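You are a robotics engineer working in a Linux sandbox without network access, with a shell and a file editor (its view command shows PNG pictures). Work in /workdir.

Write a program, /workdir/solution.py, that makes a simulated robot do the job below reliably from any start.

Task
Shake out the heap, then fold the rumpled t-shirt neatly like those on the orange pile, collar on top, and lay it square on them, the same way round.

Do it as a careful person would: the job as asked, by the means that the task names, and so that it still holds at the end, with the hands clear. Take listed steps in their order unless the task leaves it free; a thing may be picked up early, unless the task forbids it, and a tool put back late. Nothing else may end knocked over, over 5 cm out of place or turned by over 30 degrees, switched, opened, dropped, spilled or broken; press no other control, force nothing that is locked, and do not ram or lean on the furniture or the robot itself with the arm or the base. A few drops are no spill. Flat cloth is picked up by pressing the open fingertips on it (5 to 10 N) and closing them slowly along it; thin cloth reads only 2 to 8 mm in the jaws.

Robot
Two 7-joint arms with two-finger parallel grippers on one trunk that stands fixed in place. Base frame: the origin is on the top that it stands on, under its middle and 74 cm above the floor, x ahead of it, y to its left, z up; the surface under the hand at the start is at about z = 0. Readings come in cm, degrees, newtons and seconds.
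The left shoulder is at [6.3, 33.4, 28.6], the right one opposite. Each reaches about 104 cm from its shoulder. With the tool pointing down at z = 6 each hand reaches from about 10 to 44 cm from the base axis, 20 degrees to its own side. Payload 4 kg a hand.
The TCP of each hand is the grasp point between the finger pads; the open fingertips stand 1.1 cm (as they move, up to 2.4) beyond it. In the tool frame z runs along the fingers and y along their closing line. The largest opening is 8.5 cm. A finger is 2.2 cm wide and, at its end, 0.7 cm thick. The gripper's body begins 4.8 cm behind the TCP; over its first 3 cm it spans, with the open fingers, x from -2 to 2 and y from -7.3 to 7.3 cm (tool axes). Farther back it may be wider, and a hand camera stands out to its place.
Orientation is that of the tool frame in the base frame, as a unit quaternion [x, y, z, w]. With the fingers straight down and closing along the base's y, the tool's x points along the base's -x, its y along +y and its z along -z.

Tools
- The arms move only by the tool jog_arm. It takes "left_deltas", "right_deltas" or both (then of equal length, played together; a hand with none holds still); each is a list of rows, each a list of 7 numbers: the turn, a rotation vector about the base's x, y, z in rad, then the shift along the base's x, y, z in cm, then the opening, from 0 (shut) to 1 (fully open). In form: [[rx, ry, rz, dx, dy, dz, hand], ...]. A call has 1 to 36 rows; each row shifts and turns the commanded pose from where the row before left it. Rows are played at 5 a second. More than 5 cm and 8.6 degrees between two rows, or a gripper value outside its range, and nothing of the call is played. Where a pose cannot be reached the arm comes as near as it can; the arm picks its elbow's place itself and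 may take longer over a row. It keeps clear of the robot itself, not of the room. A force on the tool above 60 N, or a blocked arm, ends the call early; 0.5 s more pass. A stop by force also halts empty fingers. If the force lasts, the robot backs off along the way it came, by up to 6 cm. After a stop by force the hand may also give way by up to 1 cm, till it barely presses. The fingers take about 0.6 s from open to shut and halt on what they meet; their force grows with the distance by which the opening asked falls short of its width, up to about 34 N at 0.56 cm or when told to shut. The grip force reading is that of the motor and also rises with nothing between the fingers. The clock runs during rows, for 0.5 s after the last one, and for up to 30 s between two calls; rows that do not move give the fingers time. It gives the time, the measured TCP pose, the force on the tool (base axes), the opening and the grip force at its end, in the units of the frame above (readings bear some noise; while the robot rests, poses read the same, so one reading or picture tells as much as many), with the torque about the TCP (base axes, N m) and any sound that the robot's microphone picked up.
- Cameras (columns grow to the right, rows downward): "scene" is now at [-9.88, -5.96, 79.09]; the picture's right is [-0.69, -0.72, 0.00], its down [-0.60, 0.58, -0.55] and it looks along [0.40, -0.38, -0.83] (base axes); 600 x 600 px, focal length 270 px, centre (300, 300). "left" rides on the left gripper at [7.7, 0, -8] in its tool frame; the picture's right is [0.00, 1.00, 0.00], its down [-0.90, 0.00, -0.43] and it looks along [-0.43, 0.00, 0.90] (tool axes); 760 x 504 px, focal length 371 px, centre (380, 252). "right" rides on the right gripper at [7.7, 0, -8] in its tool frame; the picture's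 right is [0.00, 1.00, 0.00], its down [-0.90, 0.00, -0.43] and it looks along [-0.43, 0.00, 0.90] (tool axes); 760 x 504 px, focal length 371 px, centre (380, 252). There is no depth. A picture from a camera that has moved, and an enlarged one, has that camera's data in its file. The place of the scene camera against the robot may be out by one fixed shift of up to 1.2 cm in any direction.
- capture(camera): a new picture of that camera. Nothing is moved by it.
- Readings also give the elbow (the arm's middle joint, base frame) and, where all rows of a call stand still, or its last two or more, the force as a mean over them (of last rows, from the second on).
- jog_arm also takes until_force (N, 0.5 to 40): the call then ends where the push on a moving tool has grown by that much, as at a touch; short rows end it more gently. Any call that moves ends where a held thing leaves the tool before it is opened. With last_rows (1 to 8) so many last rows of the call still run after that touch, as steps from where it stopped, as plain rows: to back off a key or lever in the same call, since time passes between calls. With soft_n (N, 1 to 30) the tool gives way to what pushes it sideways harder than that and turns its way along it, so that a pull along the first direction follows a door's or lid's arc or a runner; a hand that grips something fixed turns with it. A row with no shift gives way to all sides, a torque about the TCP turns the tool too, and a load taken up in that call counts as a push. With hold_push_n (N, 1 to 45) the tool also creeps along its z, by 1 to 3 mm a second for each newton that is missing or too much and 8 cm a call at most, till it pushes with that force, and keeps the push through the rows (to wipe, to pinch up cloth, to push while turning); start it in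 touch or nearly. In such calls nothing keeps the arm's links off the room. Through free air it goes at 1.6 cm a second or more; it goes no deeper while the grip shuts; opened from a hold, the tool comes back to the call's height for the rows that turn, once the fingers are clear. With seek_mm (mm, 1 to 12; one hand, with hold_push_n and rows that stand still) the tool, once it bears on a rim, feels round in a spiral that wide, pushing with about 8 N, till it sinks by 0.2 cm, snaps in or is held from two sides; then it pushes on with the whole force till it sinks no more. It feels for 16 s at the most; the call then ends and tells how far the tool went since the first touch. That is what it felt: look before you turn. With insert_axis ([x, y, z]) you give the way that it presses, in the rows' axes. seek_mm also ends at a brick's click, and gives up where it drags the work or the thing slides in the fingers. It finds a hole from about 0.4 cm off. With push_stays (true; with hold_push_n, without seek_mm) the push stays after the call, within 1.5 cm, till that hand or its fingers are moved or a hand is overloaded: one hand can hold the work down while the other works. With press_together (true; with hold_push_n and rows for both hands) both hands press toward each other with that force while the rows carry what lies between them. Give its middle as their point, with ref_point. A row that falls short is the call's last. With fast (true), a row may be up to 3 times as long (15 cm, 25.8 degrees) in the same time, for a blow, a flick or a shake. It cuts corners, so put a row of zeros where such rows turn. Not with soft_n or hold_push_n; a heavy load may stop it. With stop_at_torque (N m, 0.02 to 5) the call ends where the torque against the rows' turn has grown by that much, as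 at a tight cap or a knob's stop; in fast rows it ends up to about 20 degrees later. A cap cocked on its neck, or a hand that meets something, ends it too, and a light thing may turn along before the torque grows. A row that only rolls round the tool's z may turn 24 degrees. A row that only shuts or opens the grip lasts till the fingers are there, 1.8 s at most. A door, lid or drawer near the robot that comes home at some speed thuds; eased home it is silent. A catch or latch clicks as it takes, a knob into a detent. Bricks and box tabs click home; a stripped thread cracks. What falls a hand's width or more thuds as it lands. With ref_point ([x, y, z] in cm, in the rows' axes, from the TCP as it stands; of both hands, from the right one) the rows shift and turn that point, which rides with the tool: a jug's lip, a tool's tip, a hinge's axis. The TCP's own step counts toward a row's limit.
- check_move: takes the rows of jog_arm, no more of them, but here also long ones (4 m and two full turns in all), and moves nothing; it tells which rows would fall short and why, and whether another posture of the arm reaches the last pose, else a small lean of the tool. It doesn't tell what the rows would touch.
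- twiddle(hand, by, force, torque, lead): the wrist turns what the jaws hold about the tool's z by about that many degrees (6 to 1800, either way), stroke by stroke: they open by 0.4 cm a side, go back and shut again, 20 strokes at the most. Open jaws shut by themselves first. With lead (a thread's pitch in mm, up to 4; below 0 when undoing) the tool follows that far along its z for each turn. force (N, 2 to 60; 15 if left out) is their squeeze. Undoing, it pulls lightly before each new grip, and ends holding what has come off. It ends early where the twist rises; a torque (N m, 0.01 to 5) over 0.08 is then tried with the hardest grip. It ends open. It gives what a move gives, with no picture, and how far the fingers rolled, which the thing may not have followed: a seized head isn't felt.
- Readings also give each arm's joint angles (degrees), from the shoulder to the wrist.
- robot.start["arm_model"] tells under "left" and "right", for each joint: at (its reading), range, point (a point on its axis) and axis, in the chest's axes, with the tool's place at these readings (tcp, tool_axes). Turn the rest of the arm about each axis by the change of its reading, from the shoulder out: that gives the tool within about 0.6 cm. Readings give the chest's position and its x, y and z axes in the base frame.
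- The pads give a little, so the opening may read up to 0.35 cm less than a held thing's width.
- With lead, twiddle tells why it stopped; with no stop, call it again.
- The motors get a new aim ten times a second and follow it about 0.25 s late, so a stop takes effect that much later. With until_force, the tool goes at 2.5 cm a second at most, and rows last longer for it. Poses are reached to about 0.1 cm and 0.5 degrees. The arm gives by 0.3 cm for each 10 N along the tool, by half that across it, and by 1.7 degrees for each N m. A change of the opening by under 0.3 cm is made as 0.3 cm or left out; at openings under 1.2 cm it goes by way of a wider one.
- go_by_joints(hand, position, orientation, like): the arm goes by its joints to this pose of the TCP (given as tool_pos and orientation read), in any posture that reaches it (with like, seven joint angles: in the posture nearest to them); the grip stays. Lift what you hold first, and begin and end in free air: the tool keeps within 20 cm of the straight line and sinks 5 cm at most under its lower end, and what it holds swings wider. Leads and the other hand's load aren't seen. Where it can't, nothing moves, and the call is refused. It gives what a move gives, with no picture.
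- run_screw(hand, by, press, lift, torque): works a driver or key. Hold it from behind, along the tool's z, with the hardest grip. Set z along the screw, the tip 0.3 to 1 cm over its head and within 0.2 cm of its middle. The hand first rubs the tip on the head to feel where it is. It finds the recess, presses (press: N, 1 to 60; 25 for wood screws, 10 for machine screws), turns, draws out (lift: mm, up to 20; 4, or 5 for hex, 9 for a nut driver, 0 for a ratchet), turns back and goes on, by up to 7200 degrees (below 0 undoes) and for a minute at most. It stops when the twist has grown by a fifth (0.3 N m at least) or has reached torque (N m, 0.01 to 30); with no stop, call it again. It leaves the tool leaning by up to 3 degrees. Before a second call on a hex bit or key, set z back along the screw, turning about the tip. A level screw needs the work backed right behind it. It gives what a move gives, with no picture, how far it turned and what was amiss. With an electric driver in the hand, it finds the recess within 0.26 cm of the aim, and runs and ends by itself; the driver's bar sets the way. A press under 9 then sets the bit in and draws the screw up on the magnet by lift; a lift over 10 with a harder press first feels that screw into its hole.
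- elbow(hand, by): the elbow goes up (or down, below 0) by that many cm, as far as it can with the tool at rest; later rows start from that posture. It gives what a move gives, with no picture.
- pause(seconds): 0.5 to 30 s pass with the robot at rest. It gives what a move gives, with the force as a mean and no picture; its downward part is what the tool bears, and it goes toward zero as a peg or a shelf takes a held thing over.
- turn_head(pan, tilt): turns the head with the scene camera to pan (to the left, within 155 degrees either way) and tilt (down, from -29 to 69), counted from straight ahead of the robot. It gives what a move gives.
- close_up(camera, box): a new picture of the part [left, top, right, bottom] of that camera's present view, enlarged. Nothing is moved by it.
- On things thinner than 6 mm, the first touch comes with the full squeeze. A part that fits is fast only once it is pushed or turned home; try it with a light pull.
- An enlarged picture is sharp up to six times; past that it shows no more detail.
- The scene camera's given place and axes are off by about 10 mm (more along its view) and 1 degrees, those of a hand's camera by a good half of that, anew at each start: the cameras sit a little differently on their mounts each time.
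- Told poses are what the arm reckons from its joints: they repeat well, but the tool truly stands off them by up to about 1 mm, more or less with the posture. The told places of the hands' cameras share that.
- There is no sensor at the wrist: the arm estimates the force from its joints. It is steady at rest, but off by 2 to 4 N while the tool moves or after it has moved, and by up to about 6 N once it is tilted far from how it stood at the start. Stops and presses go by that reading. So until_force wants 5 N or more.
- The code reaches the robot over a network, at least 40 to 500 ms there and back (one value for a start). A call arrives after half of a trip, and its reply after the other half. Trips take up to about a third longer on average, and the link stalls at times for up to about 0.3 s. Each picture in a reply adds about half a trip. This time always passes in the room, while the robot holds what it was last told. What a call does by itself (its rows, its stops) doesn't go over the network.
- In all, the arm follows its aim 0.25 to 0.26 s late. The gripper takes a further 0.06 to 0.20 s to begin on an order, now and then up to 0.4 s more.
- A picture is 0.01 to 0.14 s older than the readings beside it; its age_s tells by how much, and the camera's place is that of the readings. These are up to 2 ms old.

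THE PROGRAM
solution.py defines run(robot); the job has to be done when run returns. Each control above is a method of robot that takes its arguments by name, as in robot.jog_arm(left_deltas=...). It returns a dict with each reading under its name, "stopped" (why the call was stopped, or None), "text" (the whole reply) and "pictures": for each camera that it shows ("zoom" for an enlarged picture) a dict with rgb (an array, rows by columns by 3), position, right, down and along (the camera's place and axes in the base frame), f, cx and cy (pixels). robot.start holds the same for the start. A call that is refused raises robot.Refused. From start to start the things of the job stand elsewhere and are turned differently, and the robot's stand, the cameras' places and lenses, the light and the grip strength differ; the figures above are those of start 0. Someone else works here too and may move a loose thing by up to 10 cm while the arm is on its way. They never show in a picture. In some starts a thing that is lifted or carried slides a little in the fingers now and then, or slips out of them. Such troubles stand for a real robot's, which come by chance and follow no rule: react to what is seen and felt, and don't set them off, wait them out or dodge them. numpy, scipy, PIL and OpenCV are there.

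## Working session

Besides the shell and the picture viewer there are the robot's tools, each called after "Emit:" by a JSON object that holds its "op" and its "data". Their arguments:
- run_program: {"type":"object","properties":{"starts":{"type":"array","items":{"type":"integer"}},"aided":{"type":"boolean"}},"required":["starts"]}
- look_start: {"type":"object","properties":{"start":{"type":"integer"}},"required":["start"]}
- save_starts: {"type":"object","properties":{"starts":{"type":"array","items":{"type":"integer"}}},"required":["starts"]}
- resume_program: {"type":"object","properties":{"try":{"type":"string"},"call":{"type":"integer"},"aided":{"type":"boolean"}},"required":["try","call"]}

Start 0 reads:
time: 0.0
left_tool_pos: [45.37, -7.98, 36.79]
left_orientation: [-0.001, 1.0, -0.002, 0.0]
left_force: [0.0, 0.0, 0.0]
left_moment: [0.0, 0.0, 0.0]
left_width: 8.52
left_grip_force: 0.0
left_joint angles: [38.2, 39.5, -21.8, 40.6, 13.8, 101.5, 127.3]
left_elbow: [27.2, 17.0, 61.19]
right_tool_pos: [41.72, -55.88, 30.86]
right_orientation: [0.001, 1.0, 0.0, 0.0]
right_force: [0.0, 0.0, 0.0]
right_moment: [0.0, 0.0, 0.0]
right_width: 8.52
right_grip_force: 0.0
right_joint angles: [-12.9, 16.9, 27.0, 87.5, -7.8, 77.5, -139.4]
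right_elbow: [18.0, -36.4, 68.81]
chest position: [-0.01, -0.04, 28.58]
chest axes: [[1.0, -0.0006, 0.0], [0.0006, 1.0, 0.0], [0.0, 0.0, 1.0]]
head pan, tilt: [-43.9, 56.5]
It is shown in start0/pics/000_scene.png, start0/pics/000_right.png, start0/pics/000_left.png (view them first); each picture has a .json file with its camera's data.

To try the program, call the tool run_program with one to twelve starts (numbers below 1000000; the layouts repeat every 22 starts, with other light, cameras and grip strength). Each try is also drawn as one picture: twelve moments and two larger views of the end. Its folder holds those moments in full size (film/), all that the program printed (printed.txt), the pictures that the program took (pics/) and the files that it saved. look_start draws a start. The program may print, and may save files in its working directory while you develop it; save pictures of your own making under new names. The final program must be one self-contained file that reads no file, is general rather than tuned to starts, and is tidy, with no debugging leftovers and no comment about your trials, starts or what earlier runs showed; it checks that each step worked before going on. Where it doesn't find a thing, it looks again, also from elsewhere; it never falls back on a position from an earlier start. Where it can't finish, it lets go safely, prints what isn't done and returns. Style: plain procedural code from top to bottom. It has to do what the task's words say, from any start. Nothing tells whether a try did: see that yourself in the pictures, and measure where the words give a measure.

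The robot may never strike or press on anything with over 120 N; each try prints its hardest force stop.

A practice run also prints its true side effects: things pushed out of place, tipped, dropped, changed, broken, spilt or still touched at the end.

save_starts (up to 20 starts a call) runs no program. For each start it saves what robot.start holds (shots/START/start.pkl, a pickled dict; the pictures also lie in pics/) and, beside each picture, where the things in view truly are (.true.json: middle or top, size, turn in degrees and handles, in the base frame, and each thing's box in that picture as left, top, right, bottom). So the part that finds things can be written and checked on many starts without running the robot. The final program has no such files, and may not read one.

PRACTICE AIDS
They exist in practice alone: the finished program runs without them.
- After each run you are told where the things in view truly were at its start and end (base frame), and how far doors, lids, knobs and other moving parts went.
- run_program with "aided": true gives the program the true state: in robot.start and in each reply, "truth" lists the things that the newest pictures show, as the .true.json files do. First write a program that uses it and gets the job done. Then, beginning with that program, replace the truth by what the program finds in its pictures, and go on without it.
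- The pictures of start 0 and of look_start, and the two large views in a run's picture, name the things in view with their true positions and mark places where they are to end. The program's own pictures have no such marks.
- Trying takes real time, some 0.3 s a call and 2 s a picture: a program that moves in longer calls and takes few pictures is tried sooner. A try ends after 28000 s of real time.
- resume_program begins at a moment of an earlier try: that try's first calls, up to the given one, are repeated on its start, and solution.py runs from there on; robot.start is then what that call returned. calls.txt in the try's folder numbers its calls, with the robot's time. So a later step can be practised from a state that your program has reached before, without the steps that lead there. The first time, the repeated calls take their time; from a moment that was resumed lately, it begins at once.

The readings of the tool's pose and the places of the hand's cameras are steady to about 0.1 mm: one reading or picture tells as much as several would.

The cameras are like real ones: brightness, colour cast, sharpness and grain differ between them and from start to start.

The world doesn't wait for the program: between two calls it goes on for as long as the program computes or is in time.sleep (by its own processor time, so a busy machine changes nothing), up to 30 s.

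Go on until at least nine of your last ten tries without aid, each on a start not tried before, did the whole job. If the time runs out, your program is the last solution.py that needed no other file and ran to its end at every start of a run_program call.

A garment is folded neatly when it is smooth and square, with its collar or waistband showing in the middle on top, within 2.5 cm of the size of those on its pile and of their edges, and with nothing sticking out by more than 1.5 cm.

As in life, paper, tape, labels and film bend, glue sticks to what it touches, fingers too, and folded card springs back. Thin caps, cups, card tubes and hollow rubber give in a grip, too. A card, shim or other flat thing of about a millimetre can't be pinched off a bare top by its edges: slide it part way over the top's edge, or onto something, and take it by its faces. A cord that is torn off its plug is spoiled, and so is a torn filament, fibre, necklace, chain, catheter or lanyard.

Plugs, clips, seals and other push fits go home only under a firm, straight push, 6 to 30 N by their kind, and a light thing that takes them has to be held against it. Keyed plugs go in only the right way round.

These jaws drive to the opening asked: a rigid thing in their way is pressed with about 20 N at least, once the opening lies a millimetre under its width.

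```bash
cd /workdir; ls -laR . | head -60; cat start0/pics/*.json; nproc; free -g; python3 -V; pip list 2>/dev/null
```

```text
.:
total 16
drwxr-xr-x  4 agent agent 4096 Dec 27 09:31 .
drwxr-xr-x 22 root  root  4096 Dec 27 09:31 ..
drwxr-xr-x  2 agent agent 4096 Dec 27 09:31 pics
drwxr-xr-x  3 agent agent 4096 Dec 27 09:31 start0

./pics:
total 8
drwxr-xr-x 2 agent agent 4096 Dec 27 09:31 .
drwxr-xr-x 4 agent agent 4096 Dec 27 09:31 ..

./start0:
total 12
drwxr-xr-x 3 agent agent 4096 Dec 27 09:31 .
drwxr-xr-x 4 agent agent 4096 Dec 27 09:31 ..
drwxr-xr-x 2 agent agent 4096 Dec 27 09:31 pics

./start0/pics:
total 1384
drwxr-xr-x 2 agent agent   4096 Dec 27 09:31 .
drwxr-xr-x 3 agent agent   4096 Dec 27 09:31 ..
-rw-r--r-- 1 agent agent    192 Jan  1  1970 000_left.json
-rw-r--r-- 1 agent agent 495750 Jan  1  1970 000_left.png
-rw-r--r-- 1 agent agent    192 Jan  1  1970 000_right.json
-rw-r--r-- 1 agent agent 521625 Jan  1  1970 000_right.png
-rw-r--r-- 1 agent agent    195 Jan  1  1970 000_scene.json
-rw-r--r-- 1 agent agent 370607 Jan  1  1970 000_scene.png
{"position": [37.55, -7.93, 44.81], "right": [0.0003, 1.0, -0.0043], "down": [0.9028, 0.0015, 0.4301], "along": [0.4301, -0.004, -0.9028], "f": 370.6, "cx": 380.0, "cy": 252.0, "age_s": 0.051}{"position": [33.97, -55.84, 38.97], "right": [0.0026, 1.0, 0.0001], "down": [0.903, -0.0024, 0.4298], "along": [0.4298, -0.0011, -0.903], "f": 370.6, "cx": 380.0, "cy": 252.0, "age_s": 0.033}{"position": [-9.88, -5.96, 79.09], "right": [-0.694, -0.7199, 0.0], "down": [-0.6007, 0.5791, -0.5512], "along": [0.3969, -0.3826, -0.8343], "f": 269.9, "cx": 300.0, "cy": 300.0, "age_s": 0.041}2
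               total        used        free      shared  buff/cache   available
Mem:               3           0           3           0           0           3
Swap:              0           0           0
Python 3.13.15
```

View /workdir/start0/pics/000_scene.png

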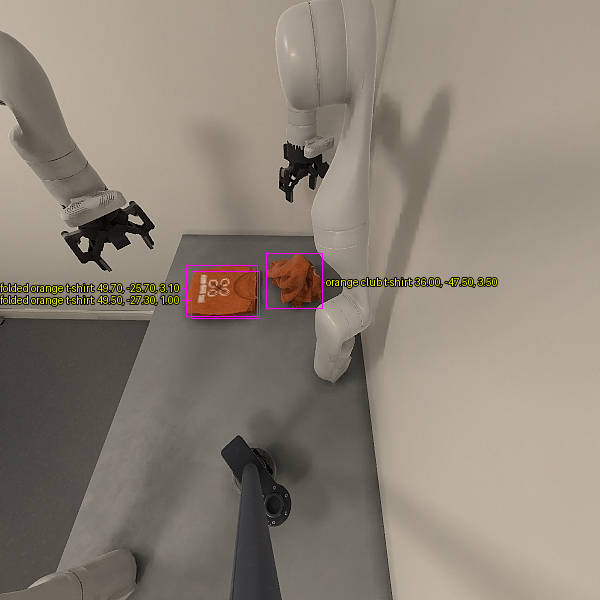

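View /workdir/start0/pics/000_right.png

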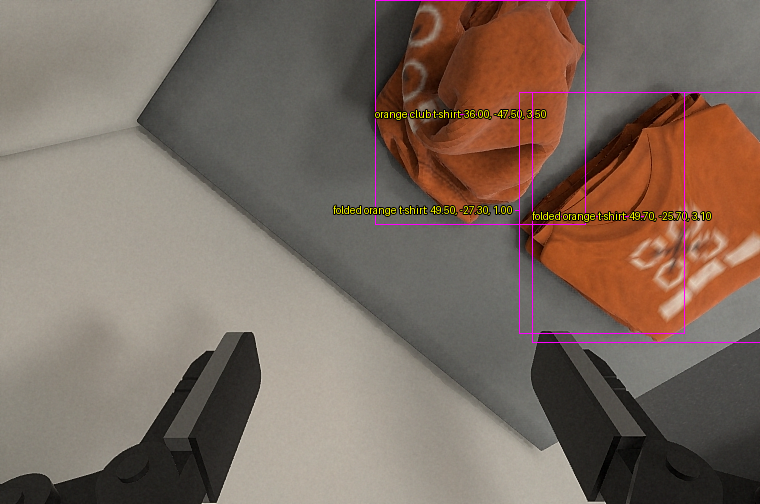

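View /workdir/start0/pics/000_left.png

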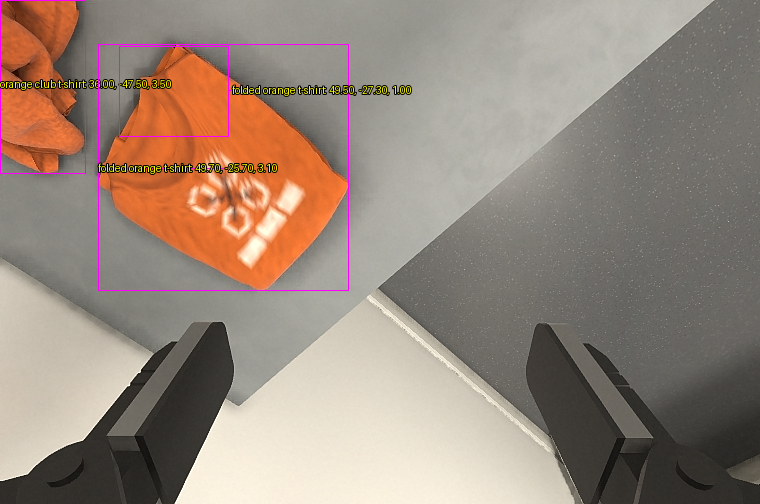

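Emit:
{"op": "save_starts", "data": {"starts": [0,1,2,3,4,5,6,7,8,9,10,11,12,13,14,15,16,17,18,19]}}

```text
shots/0: start.pkl, pics/000_scene.true.json, pics/000_right.true.json, pics/000_left.true.json
shots/1: start.pkl, pics/000_scene.true.json, pics/000_right.true.json, pics/000_left.true.json
shots/2: start.pkl, pics/000_scene.true.json, pics/000_right.true.json, pics/000_left.true.json
shots/3: start.pkl, pics/000_scene.true.json, pics/000_right.true.json, pics/000_left.true.json
shots/4: start.pkl, pics/000_scene.true.json, pics/000_right.true.json, pics/000_left.true.json
shots/5: start.pkl, pics/000_scene.true.json, pics/000_right.true.json, pics/000_left.true.json
shots/6: start.pkl, pics/000_scene.true.json, pics/000_right.true.json, pics/000_left.true.json
shots/7: start.pkl, pics/000_scene.true.json, pics/000_right.true.json, pics/000_left.true.json
shots/8: start.pkl, pics/000_scene.true.json, pics/000_right.true.json, pics/000_left.true.json
shots/9: start.pkl, pics/000_scene.true.json, pics/000_right.true.json, pics/000_left.true.json
shots/10: start.pkl, pics/000_scene.true.json, pics/000_right.true.json, pics/000_left.true.json
shots/11: start.pkl, pics/000_scene.true.json, pics/000_right.true.json, pics/000_left.true.json
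shots/12: start.pkl, pics/000_scene.true.json, pics/000_right.true.json, pics/000_left.true.json
shots/13: start.pkl, pics/000_scene.true.json, pics/000_right.true.json, pics/000_left.true.json
shots/14: start.pkl, pics/000_scene.true.json, pics/000_right.true.json, pics/000_left.true.json
shots/15: start.pkl, pics/000_scene.true.json, pics/000_right.true.json, pics/000_left.true.json
shots/16: start.pkl, pics/000_scene.true.json, pics/000_right.true.json, pics/000_left.true.json
shots/17: start.pkl, pics/000_scene.true.json, pics/000_right.true.json, pics/000_left.true.json
shots/18: start.pkl, pics/000_scene.true.json, pics/000_right.true.json, pics/000_left.true.json
shots/19: start.pkl, pics/000_scene.true.json, pics/000_right.true.json, pics/000_left.true.json
```

Emit:
{"op": "look_start", "data": {"start": 1}}

```text
time: 0.0
left_tool_pos: [48.37, 39.89, 29.7]
left_orientation: [0.001, 1.0, 0.0, 0.001]
left_force: [0.0, 0.0, 0.0]
left_moment: [0.0, 0.0, 0.0]
left_width: 8.53
left_grip_force: 0.1
left_joint angles: [8.7, 17.8, 24.9, 88.4, -7.6, 75.5, -162.9]
left_elbow: [19.01, 31.6, 68.59]
right_tool_pos: [37.38, -4.06, 28.32]
right_orientation: [0.0, 1.0, 0.0, 0.0]
right_force: [0.0, 0.0, 0.0]
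right_moment: [0.0, 0.0, 0.0]
right_width: 8.53
right_grip_force: 0.0
right_joint angles: [37.5, 17.9, -6.8, 89.6, 2.2, 72.6, 135.4]
right_elbow: [16.51, -25.61, 68.61]
chest position: [0.01, -0.0, 28.57]
chest axes: [[1.0, -0.0002, 0.0], [0.0002, 1.0, 0.0], [0.0, 0.0, 1.0]]
head pan, tilt: [-0.8, 49.6]
pictures: runs/002_start1/pics/000_scene.png, runs/002_start1/pics/000_right.png, runs/002_start1/pics/000_left.png
```

```bash
cd /workdir; cat shots/0/pics/000_scene.true.json; echo; python3 -c "
import pickle
s=pickle.load(open('shots/0/start.pkl','rb'))
for k,v in s.items():
    if k!='pictures': print(k, v)
print({k:{a:(b if a!='rgb' else b.shape) for a,b in v.items()} for k,v in s['pictures'].items()})
"; python3 -c "
import numpy, scipy, cv2, PIL; print(numpy.__version__, scipy.__version__, cv2.__version__, PIL.__version__)"; which gcc g++ cc; python3 -c "import matplotlib" ; python3 -c "import mujoco"; python3 -c "import numba"; python3 -c "import sklearn"; python3 -c "import torch"
```

```text
{"time_s": 0.0, "things": [{"name": "orange club t-shirt", "centre": [36.0, -47.5, 3.5], "corners": [[48.7, -46.2, 0.4], [31.9, -37.9, 0.6], [24.0, -49.0, 0.7], [38.2, -56.6, 1.0]], "top_z": 12.8, "own_corners": [[42.5, -42.9, 0.2], [37.7, -49.0, 0.1], [28.6, -40.8, 0.1], [45.2, -49.5, 0.3]], "lies_open": 0.17, "neck": [25.5, -49.1, 0.2], "box": [266, 253, 322, 308]}, {"name": "folded orange t-shirt", "centre": [49.7, -25.7, 3.1], "size": [21.5, 24.4, 2.1], "yaw": 142.0, "tilt": 0, "foot_top_z": [2.1, 4.1], "box": [186, 265, 257, 316]}, {"name": "folded orange t-shirt", "centre": [49.5, -27.3, 1.0], "size": [21.5, 24.4, 2.1], "yaw": 139.0, "tilt": 0, "foot_top_z": [-0.2, 2.2], "box": [191, 271, 259, 318]}]}
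stopped None
text time: 0.0
left_tool_pos: [45.37, -7.98, 36.79]
left_orientation: [-0.001, 1.0, -0.002, 0.0]
left_force: [0.0, 0.0, 0.0]
left_moment: [0.0, 0.0, 0.0]
left_width: 8.52
left_grip_force: 0.0
left_joint angles: [38.2, 39.5, -21.8, 40.6, 13.8, 101.5, 127.3]
left_elbow: [27.2, 17.0, 61.19]
right_tool_pos: [41.72, -55.88, 30.86]
right_orientation: [0.001, 1.0, 0.0, 0.0]
right_force: [0.0, 0.0, 0.0]
right_moment: [0.0, 0.0, 0.0]
right_width: 8.52
right_grip_force: 0.0
right_joint angles: [-12.9, 16.9, 27.0, 87.5, -7.8, 77.5, -139.4]
right_elbow: [18.0, -36.4, 68.81]
chest position: [-0.01, -0.04, 28.58]
chest axes: [[1.0, -0.0006, 0.0], [0.0006, 1.0, 0.0], [0.0, 0.0, 1.0]]
head pan, tilt: [-43.9, 56.5]
time 0.0
left_tool_pos [45.37, -7.98, 36.79]
left_orientation [-0.001, 1.0, -0.002, 0.0]
left_force [0.0, 0.0, 0.0]
left_moment [0.0, 0.0, 0.0]
left_width 8.52
left_grip_force 0.0
left_joint angles [38.2, 39.5, -21.8, 40.6, 13.8, 101.5, 127.3]
left_elbow [27.2, 17.0, 61.19]
right_tool_pos [41.72, -55.88, 30.86]
right_orientation [0.001, 1.0, 0.0, 0.0]
right_force [0.0, 0.0, 0.0]
right_moment [0.0, 0.0, 0.0]
right_width 8.52
right_grip_force 0.0
right_joint angles [-12.9, 16.9, 27.0, 87.5, -7.8, 77.5, -139.4]
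right_elbow [18.0, -36.4, 68.81]
chest position [-0.01, -0.04, 28.58]
chest axes [[1.0, -0.0006, 0.0], [0.0006, 1.0, 0.0], [0.0, 0.0, 1.0]]
head pan, tilt [-43.9, 56.5]
arm_model {'left': {'at': [38.24, 39.45, -21.83, 40.6, 13.79, 101.53, 127.33], 'range': [[-175.0, 175.0], [-126.0, 126.0], [-175.0, 175.0], [2.0, 145.0], [-175.0, 175.0], [-117.0, 117.0], [-175.0, 175.0]], 'point': [[6.0, 33.0, -12.83], [6.33, 33.42, 0.0], [17.23, 25.65, 16.25], [27.22, 17.02, 32.64], [39.12, 0.47, 37.01], [45.41, -7.78, 39.16], [45.39, -7.86, 22.41]], 'axis': [[0.0, 0.0, -1.0], [0.619, 0.7854, 0.0], [0.4991, -0.3933, 0.7721], [0.8001, 0.5514, -0.2363], [0.5955, -0.7774, 0.2024], [0.7942, 0.6076, -0.0029], [-0.0007, -0.0039, -1.0]], 'slides': [False, False, False, False, False, False, False], 'tcp': [45.38, -7.91, 8.21], 'tool_axes': [[-1.0, -0.0016, 0.0007], [-0.0016, 1.0, -0.0039], [-0.0007, -0.0039, -1.0]]}, 'right': {'at': [-12.88, 16.91, 27.02, 87.5, -7.77, 77.49, -139.44], 'range': [[-175.0, 175.0], [-126.0, 126.0], [-175.0, 175.0], [2.0, 145.0], [-175.0, 175.0], [-117.0, 117.0], [-175.0, 175.0]], 'point': [[6.0, -33.0, -12.83], [5.88, -33.52, 0.0], [11.7, -35.51, 20.13], [18.07, -36.38, 40.18], [33.91, -49.13, 35.56], [41.78, -55.84, 33.26], [41.78, -55.83, 16.52]], 'axis': [[0.0, 0.0, 1.0], [0.223, 0.9748, 0.0], [-0.2836, 0.0649, -0.9567], [0.6224, 0.7715, -0.1322], [-0.7412, 0.6351, 0.2173], [0.6507, 0.7594, -0.0002], [0.0007, -0.0003, 1.0]], 'slides': [False, False, False, False, False, False, False], 'tcp': [41.77, -55.82, 2.31], 'tool_axes': [[-1.0, 0.0006, 0.0007], [0.0006, 1.0, 0.0003], [-0.0007, 0.0003, -1.0]]}}
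{'scene': {'position': array([-9.88, -5.96, 79.09]), 'right': array([-0.694 , -0.7199,  0.    ]), 'down': array([-0.6007,  0.5791, -0.5512]), 'along': array([ 0.3969, -0.3826, -0.8343]), 'f': 269.9, 'cx': 300.0, 'cy': 300.0, 'age_s': 0.041, 'rgb': (600, 600, 3)}, 'right': {'position': array([ 33.97, -55.84,  38.97]), 'right': array([2.6e-03, 1.0e+00, 1.0e-04]), 'down': array([ 0.903 , -0.0024,  0.4298]), 'along': array([ 0.4298, -0.0011, -0.903 ]), 'f': 370.6, 'cx': 380.0, 'cy': 252.0, 'age_s': 0.033, 'rgb': (504, 760, 3)}, 'left': {'position': array([37.55, -7.93, 44.81]), 'right': array([ 3.0e-04,  1.0e+00, -4.3e-03]), 'down': array([0.9028, 0.0015, 0.4301]), 'along': array([ 0.4301, -0.004 , -0.9028]), 'f': 370.6, 'cx': 380.0, 'cy': 252.0, 'age_s': 0.051, 'rgb': (504, 760, 3)}}
2.3.5 1.16.1 4.12.0 12.3.0which: no gcc in (/usr/local/sbin:/usr/local/bin:/usr/sbin:/usr/bin:/sbin:/bin)
which: no g++ in (/usr/local/sbin:/usr/local/bin:/usr/sbin:/usr/bin:/sbin:/bin)
which: no cc in (/usr/local/sbin:/usr/local/bin:/usr/sbin:/usr/bin:/sbin:/bin)
Traceback (most recent call last):
  File "<string>", line 1, in <module>
    import matplotlib
ModuleNotFoundError: No module named 'matplotlib'
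Traceback (most recent call last):
  File "<string>", line 1, in <module>
    import numba
ModuleNotFoundError: No module named 'numba'
Traceback (most recent call last):
  File "<string>", line 1, in <module>
    import sklearn
ModuleNotFoundError: No module named 'sklearn'
Traceback (most recent call last):
  File "<string>", line 1, in <module>
    import torch
ModuleNotFoundError: No module named 'torch'
```

Emit:
{"op": "save_starts", "data": {"starts": [20,21,22,23]}}

```text
shots/20: start.pkl, pics/000_scene.true.json, pics/000_right.true.json, pics/000_left.true.json
shots/21: start.pkl, pics/000_scene.true.json, pics/000_right.true.json, pics/000_left.true.json
shots/22: start.pkl, pics/000_scene.true.json, pics/000_right.true.json, pics/000_left.true.json
shots/23: start.pkl, pics/000_scene.true.json, pics/000_right.true.json, pics/000_left.true.json
```

```bash
cd /workdir; mkdir -p dev view; cat > dev/mont.py <<'E'
import sys, numpy as np, cv2
def mont(paths, out, cols=4, w=500, labels=None):
    ims=[]
    for i,p in enumerate(paths):
        im=cv2.imread(p) if isinstance(p,str) else p
        h=int(im.shape[0]*w/im.shape[1]); im=cv2.resize(im,(w,h),interpolation=cv2.INTER_AREA)
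        lab=labels[i] if labels else (p.split('/')[-1] if isinstance(p,str) else str(i))
        cv2.putText(im,str(lab),(4,16),0,0.55,(0,255,255),1,cv2.LINE_AA); ims.append(im)
    H=max(i.shape[0] for i in ims)
    ims=[np.pad(i,((0,H-i.shape[0]),(0,0),(0,0))) for i in ims]
    while len(ims)%cols: ims.append(np.zeros_like(ims[0]))
    cv2.imwrite(out,np.vstack([np.hstack(ims[i:i+cols]) for i in range(0,len(ims),cols)]))
if __name__=='__main__':
    mont(sys.argv[4:],sys.argv[1],int(sys.argv[2]),int(sys.argv[3]))
E
python3 - <<'E'
import sys; sys.path.insert(0,'dev')
from mont import mont
import json,pickle
mont([f'shots/{i}/pics/000_scene.png' for i in range(12)],'view/a.png',4,500,list(range(12)))
mont([f'shots/{i}/pics/000_scene.png' for i in range(12,24)],'view/b.png',4,500,list(range(12,24)))
for i in range(24):
    t=json.load(open(f'shots/{i}/pics/000_scene.true.json'))
    s=pickle.load(open(f'shots/{i}/start.pkl','rb'))
    print(i,s['head pan, tilt'],s['left_tool_pos'],s['right_tool_pos'],s['chest position'])
    for th in t['things']:
        print('   ',th['name'],th['centre'],th.get('size'),th.get('yaw'),th.get('top_z'),th.get('foot_top_z'),th.get('lies_open'))
E
```

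```text
0 [-43.9, 56.5] [45.37, -7.98, 36.79] [41.72, -55.88, 30.86] [-0.01, -0.04, 28.58]
    orange club t-shirt [36.0, -47.5, 3.5] None None 12.8 None 0.17
    folded orange t-shirt [49.7, -25.7, 3.1] [21.5, 24.4, 2.1] 142.0 None [2.1, 4.1] None
    folded orange t-shirt [49.5, -27.3, 1.0] [21.5, 24.4, 2.1] 139.0 None [-0.2, 2.2] None
1 [-0.8, 49.6] [48.37, 39.89, 29.7] [37.38, -4.06, 28.32] [0.01, -0.0, 28.57]
    orange club t-shirt [52.2, 8.1, 3.5] None None 12.8 None 0.17
    folded orange t-shirt [32.7, 38.8, 3.1] [21.5, 24.4, 2.1] -131.0 None [2.1, 4.1] None
    folded orange t-shirt [34.1, 38.5, 1.0] [21.5, 24.4, 2.1] -133.0 None [-0.2, 2.2] None
2 [18.4, 52.2] [47.57, 36.36, 27.22] [37.23, -5.33, 31.73] [0.02, 0.01, 28.56]
    orange club t-shirt [57.6, 15.0, 3.5] None None 12.8 None 0.17
    folded orange t-shirt [37.1, 38.1, 3.1] [21.5, 24.4, 2.1] -140.0 None [2.1, 4.1] None
    folded orange t-shirt [37.7, 37.3, 1.0] [21.5, 24.4, 2.1] -142.0 None [-0.2, 2.2] None
3 [0.6, 60.0] [39.07, 24.23, 35.11] [37.18, -5.85, 31.93] [0.01, -0.02, 28.59]
    orange club t-shirt [53.3, 9.1, 3.5] None None 12.8 None 0.17
    folded orange t-shirt [34.2, 40.8, 3.1] [21.5, 24.4, 2.1] -130.0 None [2.1, 4.1] None
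    folded orange t-shirt [35.7, 40.5, 1.0] [21.5, 24.4, 2.1] -132.0 None [-0.2, 2.2] None
4 [45.8, 49.4] [39.06, 58.81, 30.91] [37.64, 1.31, 29.7] [-0.0, 0.0, 28.57]
    orange club t-shirt [31.5, 46.7, 3.5] None None 12.8 None 0.17
5 [11.1, 49.8] [44.37, 40.25, 31.63] [37.64, -0.58, 37.33] [0.01, 0.0, 28.59]
    orange club t-shirt [56.9, 15.3, 3.5] None None 12.8 None 0.17
    folded orange t-shirt [39.1, 48.3, 3.1] [21.5, 24.4, 2.1] -134.0 None [2.1, 4.1] None
    folded orange t-shirt [40.0, 48.0, 1.0] [21.5, 24.4, 2.1] -137.0 None [-0.2, 2.2] None
6 [7.6, 45.0] [51.47, 44.94, 31.78] [37.66, 0.65, 36.82] [-0.01, 0.01, 28.58]
    orange club t-shirt [54.9, 16.0, 3.5] None None 12.8 None 0.17
    folded orange t-shirt [38.2, 43.5, 3.1] [21.5, 24.4, 2.1] -159.0 None [2.1, 4.1] None
    folded orange t-shirt [39.2, 43.1, 1.0] [21.5, 24.4, 2.1] -162.0 None [-0.2, 2.2] None
7 [8.0, 50.4] [39.86, 36.91, 32.96] [37.61, 1.18, 31.06] [-0.01, -0.01, 28.56]
    orange club t-shirt [62.7, 23.1, 3.5] None None 12.8 None 0.18
    folded orange t-shirt [38.9, 46.0, 3.1] [21.5, 24.4, 2.1] -119.0 None [2.1, 4.1] None
    folded orange t-shirt [40.6, 46.3, 1.0] [21.5, 24.4, 2.1] -121.0 None [-0.2, 2.2] None
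8 [-49.0, 54.7] [45.18, -8.64, 30.55] [41.1, -47.31, 34.1] [-0.02, -0.03, 28.59]
    orange club t-shirt [32.1, -58.3, 3.5] None None 12.8 None 0.17
    folded orange t-shirt [54.9, -25.0, 3.1] [21.5, 24.4, 2.1] 114.0 None [2.1, 4.1] None
    folded orange t-shirt [54.3, -25.8, 1.0] [21.5, 24.4, 2.1] 111.0 None [-0.2, 2.2] None
9 [26.5, 50.8] [51.55, 38.63, 32.09] [37.31, -4.26, 32.43] [-0.01, 0.0, 28.6]
    orange club t-shirt [62.4, 25.8, 3.5] None None 12.8 None 0.17
    folded orange t-shirt [33.6, 43.2, 3.1] [21.5, 24.4, 2.1] -130.0 None [2.1, 4.1] None
    folded orange t-shirt [35.0, 42.9, 1.0] [21.5, 24.4, 2.1] -133.0 None [-0.2, 2.2] None
10 [4.8, 36.4] [44.54, 44.11, 36.98] [37.34, -3.77, 29.32] [-0.0, -0.01, 28.59]
    orange club t-shirt [66.6, 19.6, 3.5] None None 12.8 None 0.17
    folded orange t-shirt [32.6, 40.6, 3.1] [21.5, 24.4, 2.1] -139.0 None [2.1, 4.1] None
    folded orange t-shirt [33.2, 39.9, 1.0] [21.5, 24.4, 2.1] -142.0 None [-0.2, 2.2] None
11 [44.1, 48.5] [42.72, 45.92, 32.2] [37.03, 6.52, 29.94] [-0.0, 0.0, 28.57]
    orange club t-shirt [35.7, 58.4, 3.5] None None 12.8 None 0.17
12 [11.1, 49.8] [45.05, 30.55, 34.46] [45.08, -9.03, 31.92] [-0.0, -0.01, 28.57]
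    orange club t-shirt [58.1, 16.9, 3.5] None None 12.8 None 0.17
    folded orange t-shirt [37.1, 37.4, 3.1] [21.5, 24.4, 2.1] -136.0 None [2.1, 4.1] None
    folded orange t-shirt [37.9, 37.0, 1.0] [21.5, 24.4, 2.1] -139.0 None [-0.2, 2.2] None
13 [26.9, 53.9] [49.7, 36.85, 27.18] [45.6, -5.51, 26.94] [-0.03, -0.0, 28.58]
    orange club t-shirt [65.5, 22.8, 3.5] None None 12.7 None 0.17
    folded orange t-shirt [42.2, 43.3, 3.1] [21.5, 24.4, 2.1] -122.0 None [2.1, 4.1] None
    folded orange t-shirt [43.9, 43.5, 1.0] [21.5, 24.4, 2.1] -125.0 None [-0.2, 2.2] None
14 [-62.0, 54.1] [45.82, -2.9, 37.58] [38.41, -45.32, 30.49] [-0.01, -0.06, 28.6]
    orange club t-shirt [34.3, -57.6, 3.5] None None 12.8 None 0.17
    folded orange t-shirt [55.2, -20.7, 3.1] [21.5, 24.4, 2.1] 138.0 None [2.1, 4.1] None
    folded orange t-shirt [54.9, -21.8, 1.0] [21.5, 24.4, 2.1] 135.0 None [-0.2, 2.2] None
15 [14.1, 47.9] [44.83, 40.11, 28.12] [37.59, -0.74, 33.35] [0.01, -0.0, 28.57]
    orange club t-shirt [60.4, 24.9, 3.5] None None 12.8 None 0.17
    folded orange t-shirt [39.6, 40.7, 3.1] [21.5, 24.4, 2.1] -126.0 None [2.1, 4.1] None
    folded orange t-shirt [41.3, 40.7, 1.0] [21.5, 24.4, 2.1] -128.0 None [-0.2, 2.2] None
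16 [29.7, 48.6] [47.42, 41.03, 33.63] [37.54, -2.34, 30.6] [-0.01, 0.01, 28.58]
    orange club t-shirt [62.0, 23.9, 3.5] None None 12.8 None 0.17
    folded orange t-shirt [35.2, 44.5, 3.1] [21.5, 24.4, 2.1] -154.0 None [2.1, 4.1] None
    folded orange t-shirt [36.0, 43.9, 1.0] [21.5, 24.4, 2.1] -156.0 None [-0.2, 2.2] None
17 [5.2, 51.2] [45.3, 43.36, 28.06] [37.42, -3.88, 34.81] [0.01, 0.01, 28.59]
    orange club t-shirt [53.7, 12.6, 3.5] None None 12.8 None 0.17
    folded orange t-shirt [31.6, 39.7, 3.1] [21.5, 24.4, 2.1] -138.0 None [2.1, 4.1] None
    folded orange t-shirt [32.3, 39.1, 1.0] [21.5, 24.4, 2.1] -141.0 None [-0.2, 2.2] None
18 [-50.1, 50.2] [54.04, -5.86, 28.64] [42.03, -43.98, 30.42] [-0.01, 0.0, 28.57]
    orange club t-shirt [36.0, -59.2, 3.5] None None 12.8 None 0.17
    folded orange t-shirt [47.8, -26.2, 3.1] [21.5, 24.4, 2.1] 138.0 None [2.1, 4.1] None
    folded orange t-shirt [47.5, -27.3, 1.0] [21.5, 24.4, 2.1] 135.0 None [-0.2, 2.2] None
19 [22.8, 50.0] [46.46, 45.86, 29.16] [37.64, 0.0, 31.32] [-0.01, 0.01, 28.58]
    orange club t-shirt [62.9, 27.3, 3.5] None None 12.7 None 0.17
    folded orange t-shirt [35.3, 35.9, 3.1] [21.5, 24.4, 2.1] -146.0 None [2.1, 4.1] None
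    folded orange t-shirt [35.8, 35.0, 1.0] [21.5, 24.4, 2.1] -149.0 None [-0.2, 2.2] None
20 [14.3, 51.5] [41.31, 35.34, 31.41] [37.17, -5.56, 32.34] [-0.01, -0.01, 28.58]
    orange club t-shirt [63.8, 25.9, 3.5] None None 12.8 None 0.17
    folded orange t-shirt [40.3, 44.4, 3.1] [21.5, 24.4, 2.1] -127.0 None [2.1, 4.1] None
    folded orange t-shirt [41.9, 44.4, 1.0] [21.5, 24.4, 2.1] -130.0 None [-0.2, 2.2] None
21 [9.7, 44.8] [40.37, 36.43, 30.84] [37.33, -4.35, 34.06] [0.01, 0.0, 28.57]
    orange club t-shirt [64.1, 19.3, 3.5] None None 12.8 None 0.17
    folded orange t-shirt [34.9, 38.6, 3.1] [21.5, 24.4, 2.1] -147.0 None [2.1, 4.1] None
    folded orange t-shirt [35.4, 37.7, 1.0] [21.5, 24.4, 2.1] -149.0 None [-0.2, 2.2] None
22 [-46.9, 61.5] [45.89, -3.9, 37.43] [43.0, -48.53, 37.07] [0.01, -0.01, 28.59]
    orange club t-shirt [36.0, -47.5, 3.5] None None 12.8 None 0.17
    folded orange t-shirt [49.7, -25.6, 3.1] [21.5, 24.4, 2.1] 142.0 None [2.1, 4.1] None
    folded orange t-shirt [49.6, -27.2, 1.0] [21.5, 24.4, 2.1] 140.0 None [-0.2, 2.2] None
23 [5.5, 50.1] [41.53, 35.06, 32.95] [37.42, -2.93, 31.31] [-0.0, -0.01, 28.59]
    orange club t-shirt [52.2, 8.1, 3.5] None None 12.8 None 0.17
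    folded orange t-shirt [32.7, 38.8, 3.1] [21.5, 24.4, 2.1] -131.0 None [2.1, 4.1] None
    folded orange t-shirt [34.1, 38.5, 1.0] [21.5, 24.4, 2.1] -133.0 None [-0.2, 2.2] None
```

View /workdir/view/a.png

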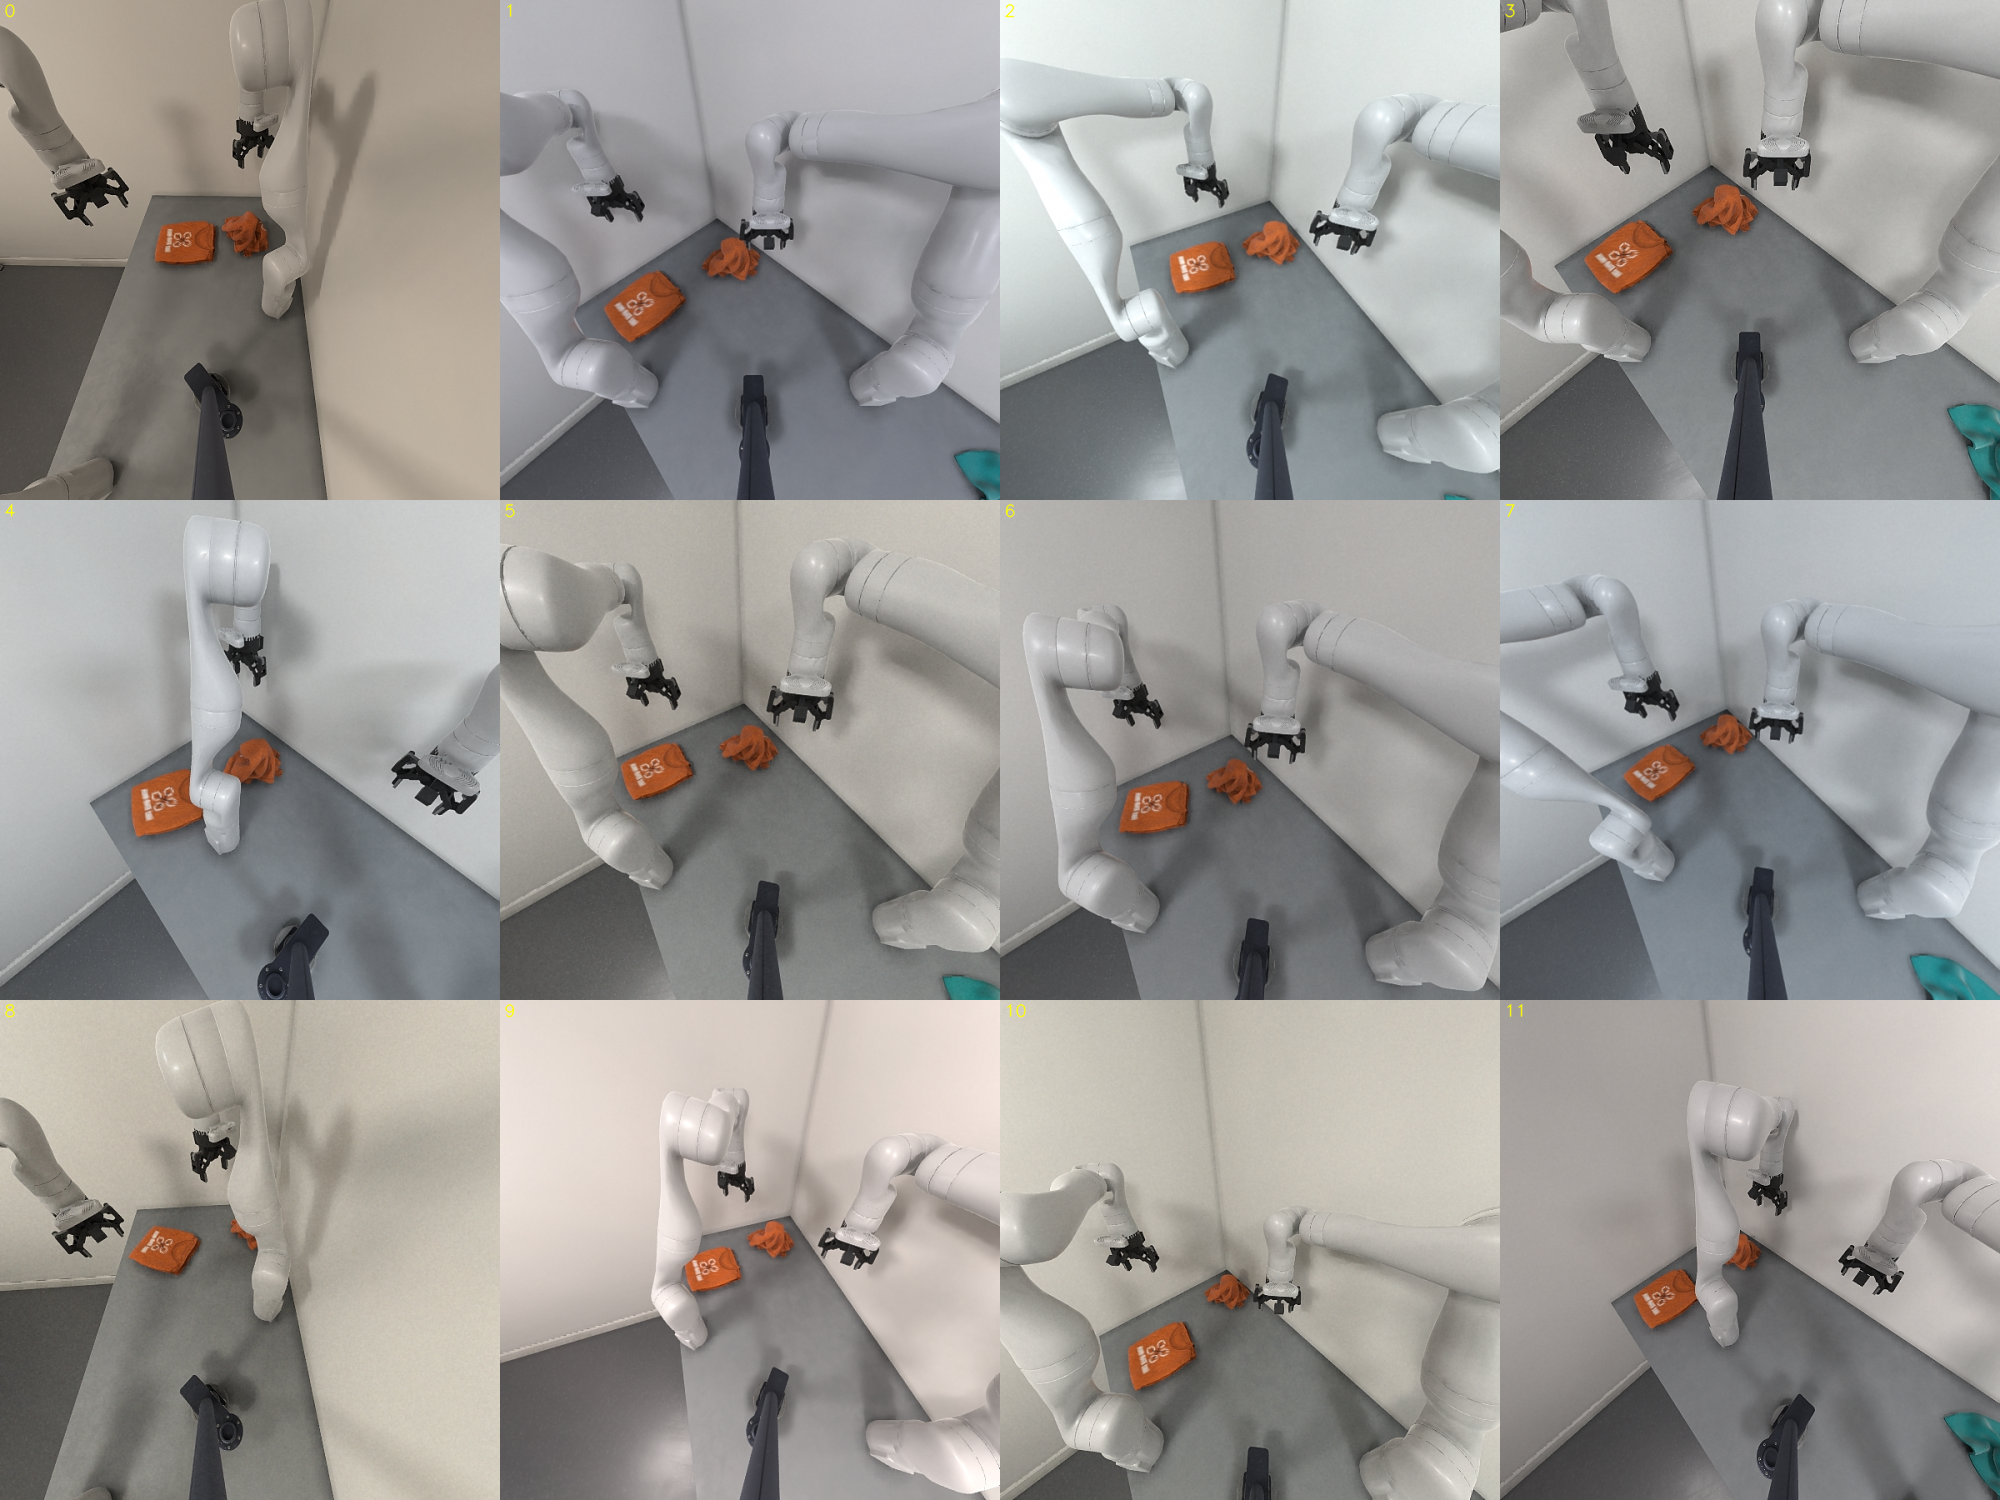

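View /workdir/view/b.png

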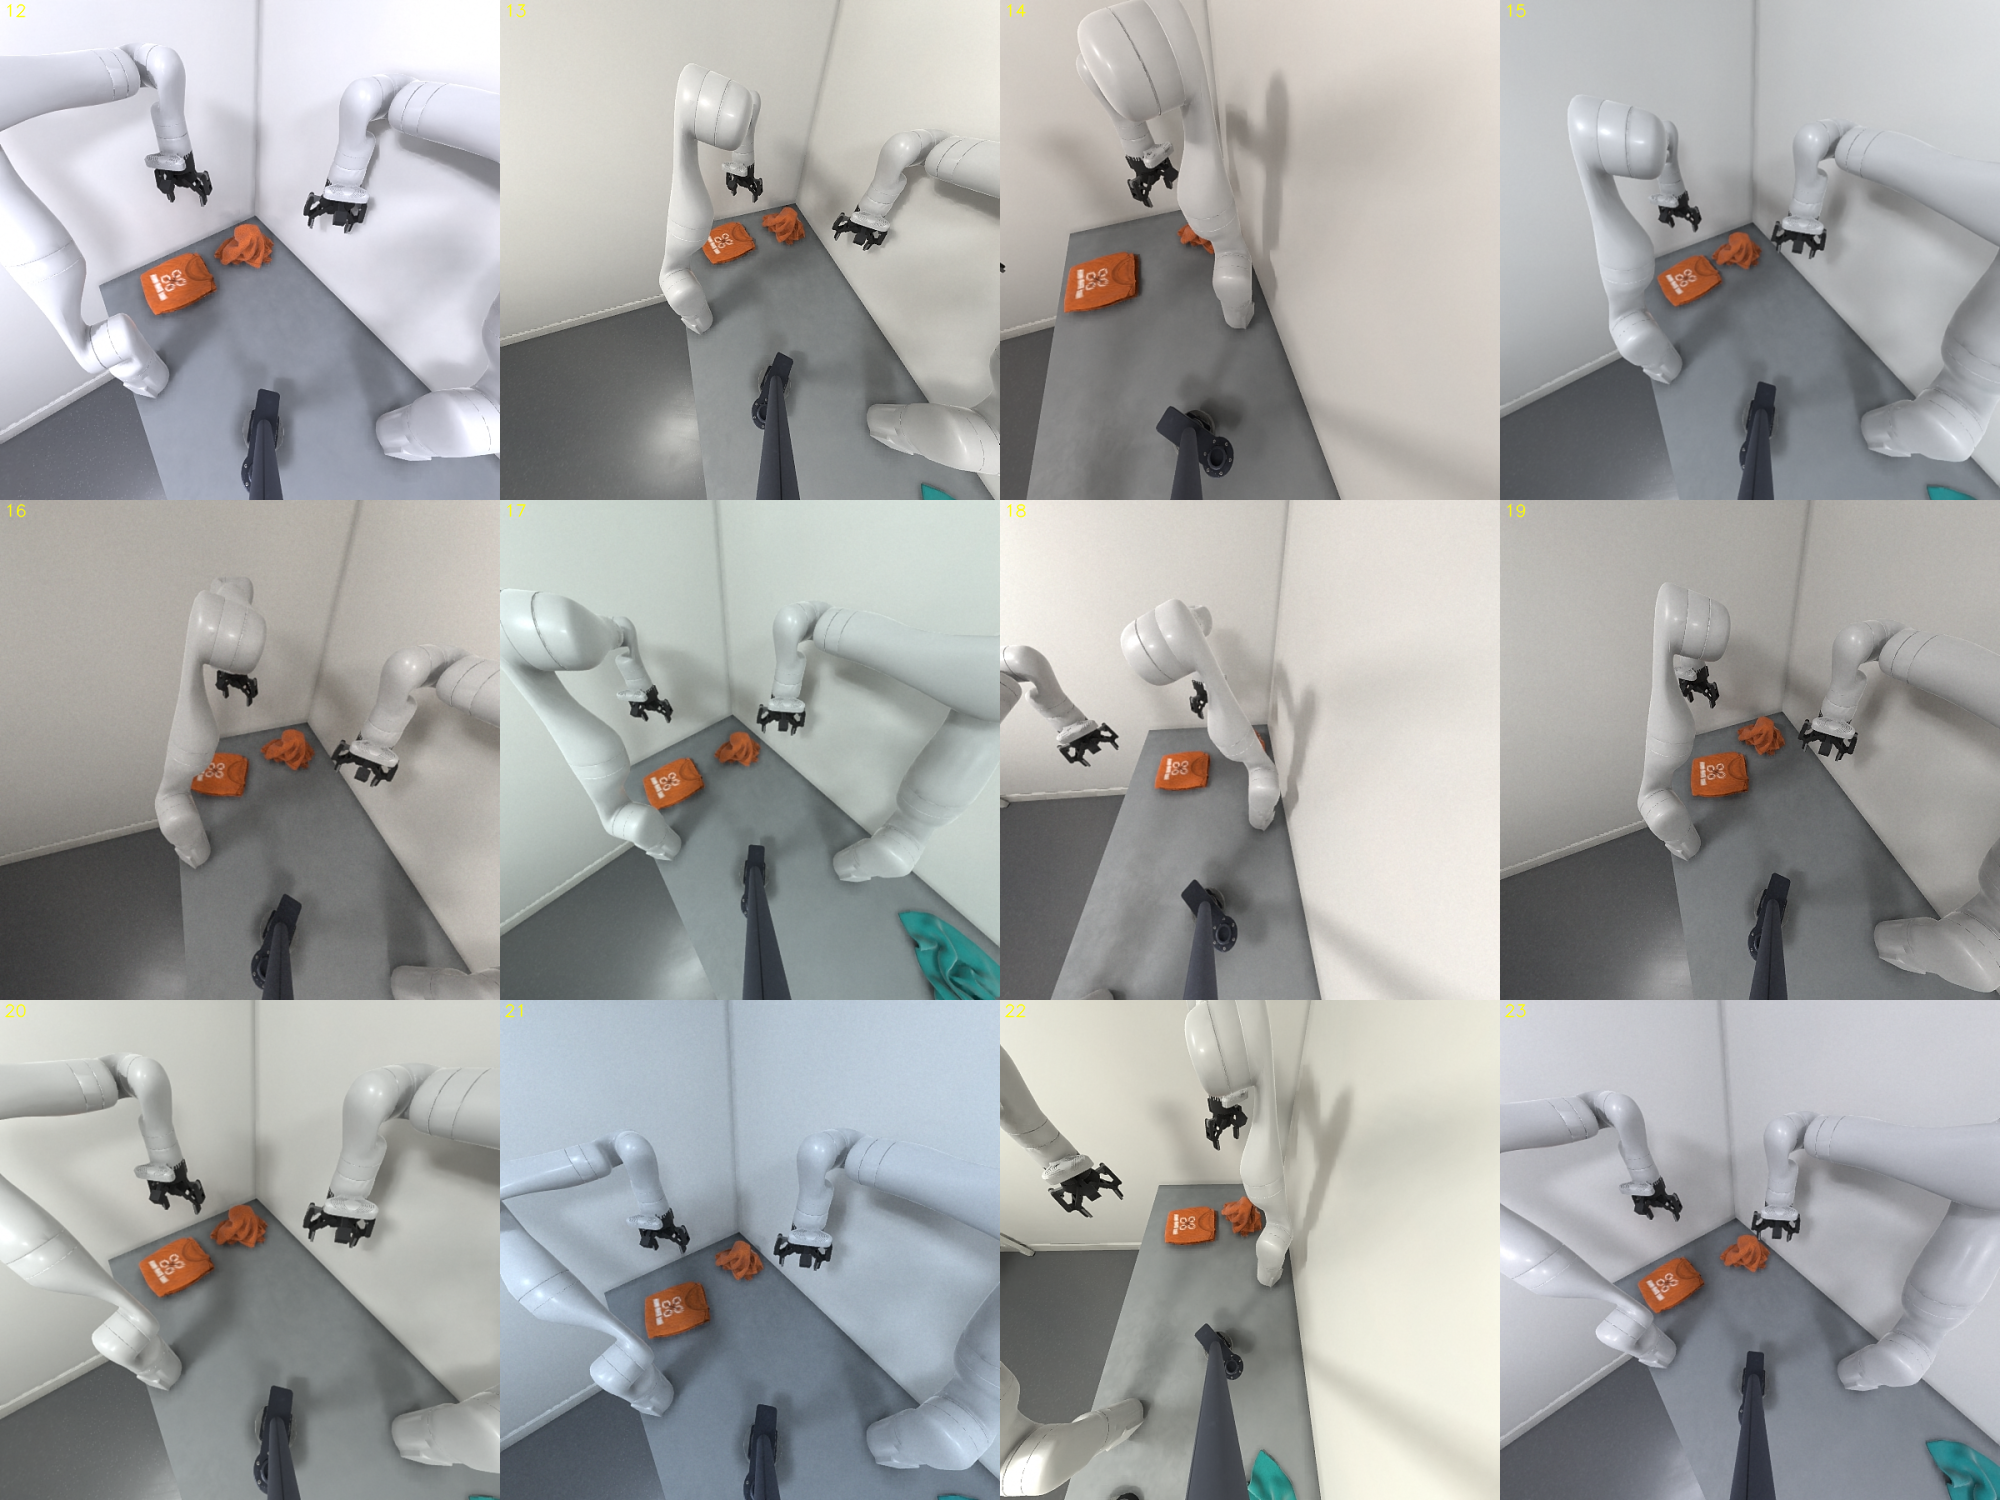

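```bash
cd /workdir; cat > dev/util.py <<'E'
import numpy as np, cv2, json, pickle
def load(p):
    c=json.load(open(p.replace('.png','.json')))
    c={k:(np.array(v) if isinstance(v,list) else v) for k,v in c.items()}
    c['rgb']=cv2.imread(p)[:,:,::-1].copy(); return c
def proj(c,P):
    d=np.asarray(P,float)-c['position']; z=d@c['along']
    return np.stack([c['cx']+c['f']*(d@c['right'])/z, c['cy']+c['f']*(d@c['down'])/z],-1),z
def back(c,uv,z=0):
    uv=np.asarray(uv,float)
    d=c['along']+(uv[...,0:1]-c['cx'])/c['f']*c['right']+(uv[...,1:2]-c['cy'])/c['f']*c['down']
    return c['position']+d*((z-c['position'][2])/d[...,2:3])
def top(c,x0=-40,x1=100,y0=-90,y1=90,s=3,z=0,grid=True):
    xs=np.arange(x1,x0,-1/s); ys=np.arange(y1,y0,-1/s)
    X,Y=np.meshgrid(xs,ys,indexing='ij')
    uv,d=proj(c,np.stack([X,Y,X*0+z],-1)); uv[d<1]=-5
    im=cv2.remap(c['rgb'][:,:,::-1],uv[...,0].astype('f4'),uv[...,1].astype('f4'),cv2.INTER_LINEAR)
    if grid:
        for x in range(int(np.ceil(x0/20))*20,int(x1),20):
            for y in range(int(np.ceil(y0/20))*20,int(y1),20):
                cv2.drawMarker(im,(int((y1-y)*s),int((x1-x)*s)),(0,255,0) if x or y else (0,0,255),0,5)
    return im
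E
python3 - <<'E'
import sys; sys.path.insert(0,'dev')
from mont import mont
from util import *
ims=[top(pickle.load(open(f'shots/{i}/start.pkl','rb'))['pictures']['scene']) for i in range(22)]
mont(ims,'view/a.png',5,400,list(range(22)))
E
```

```text
(no output)
```

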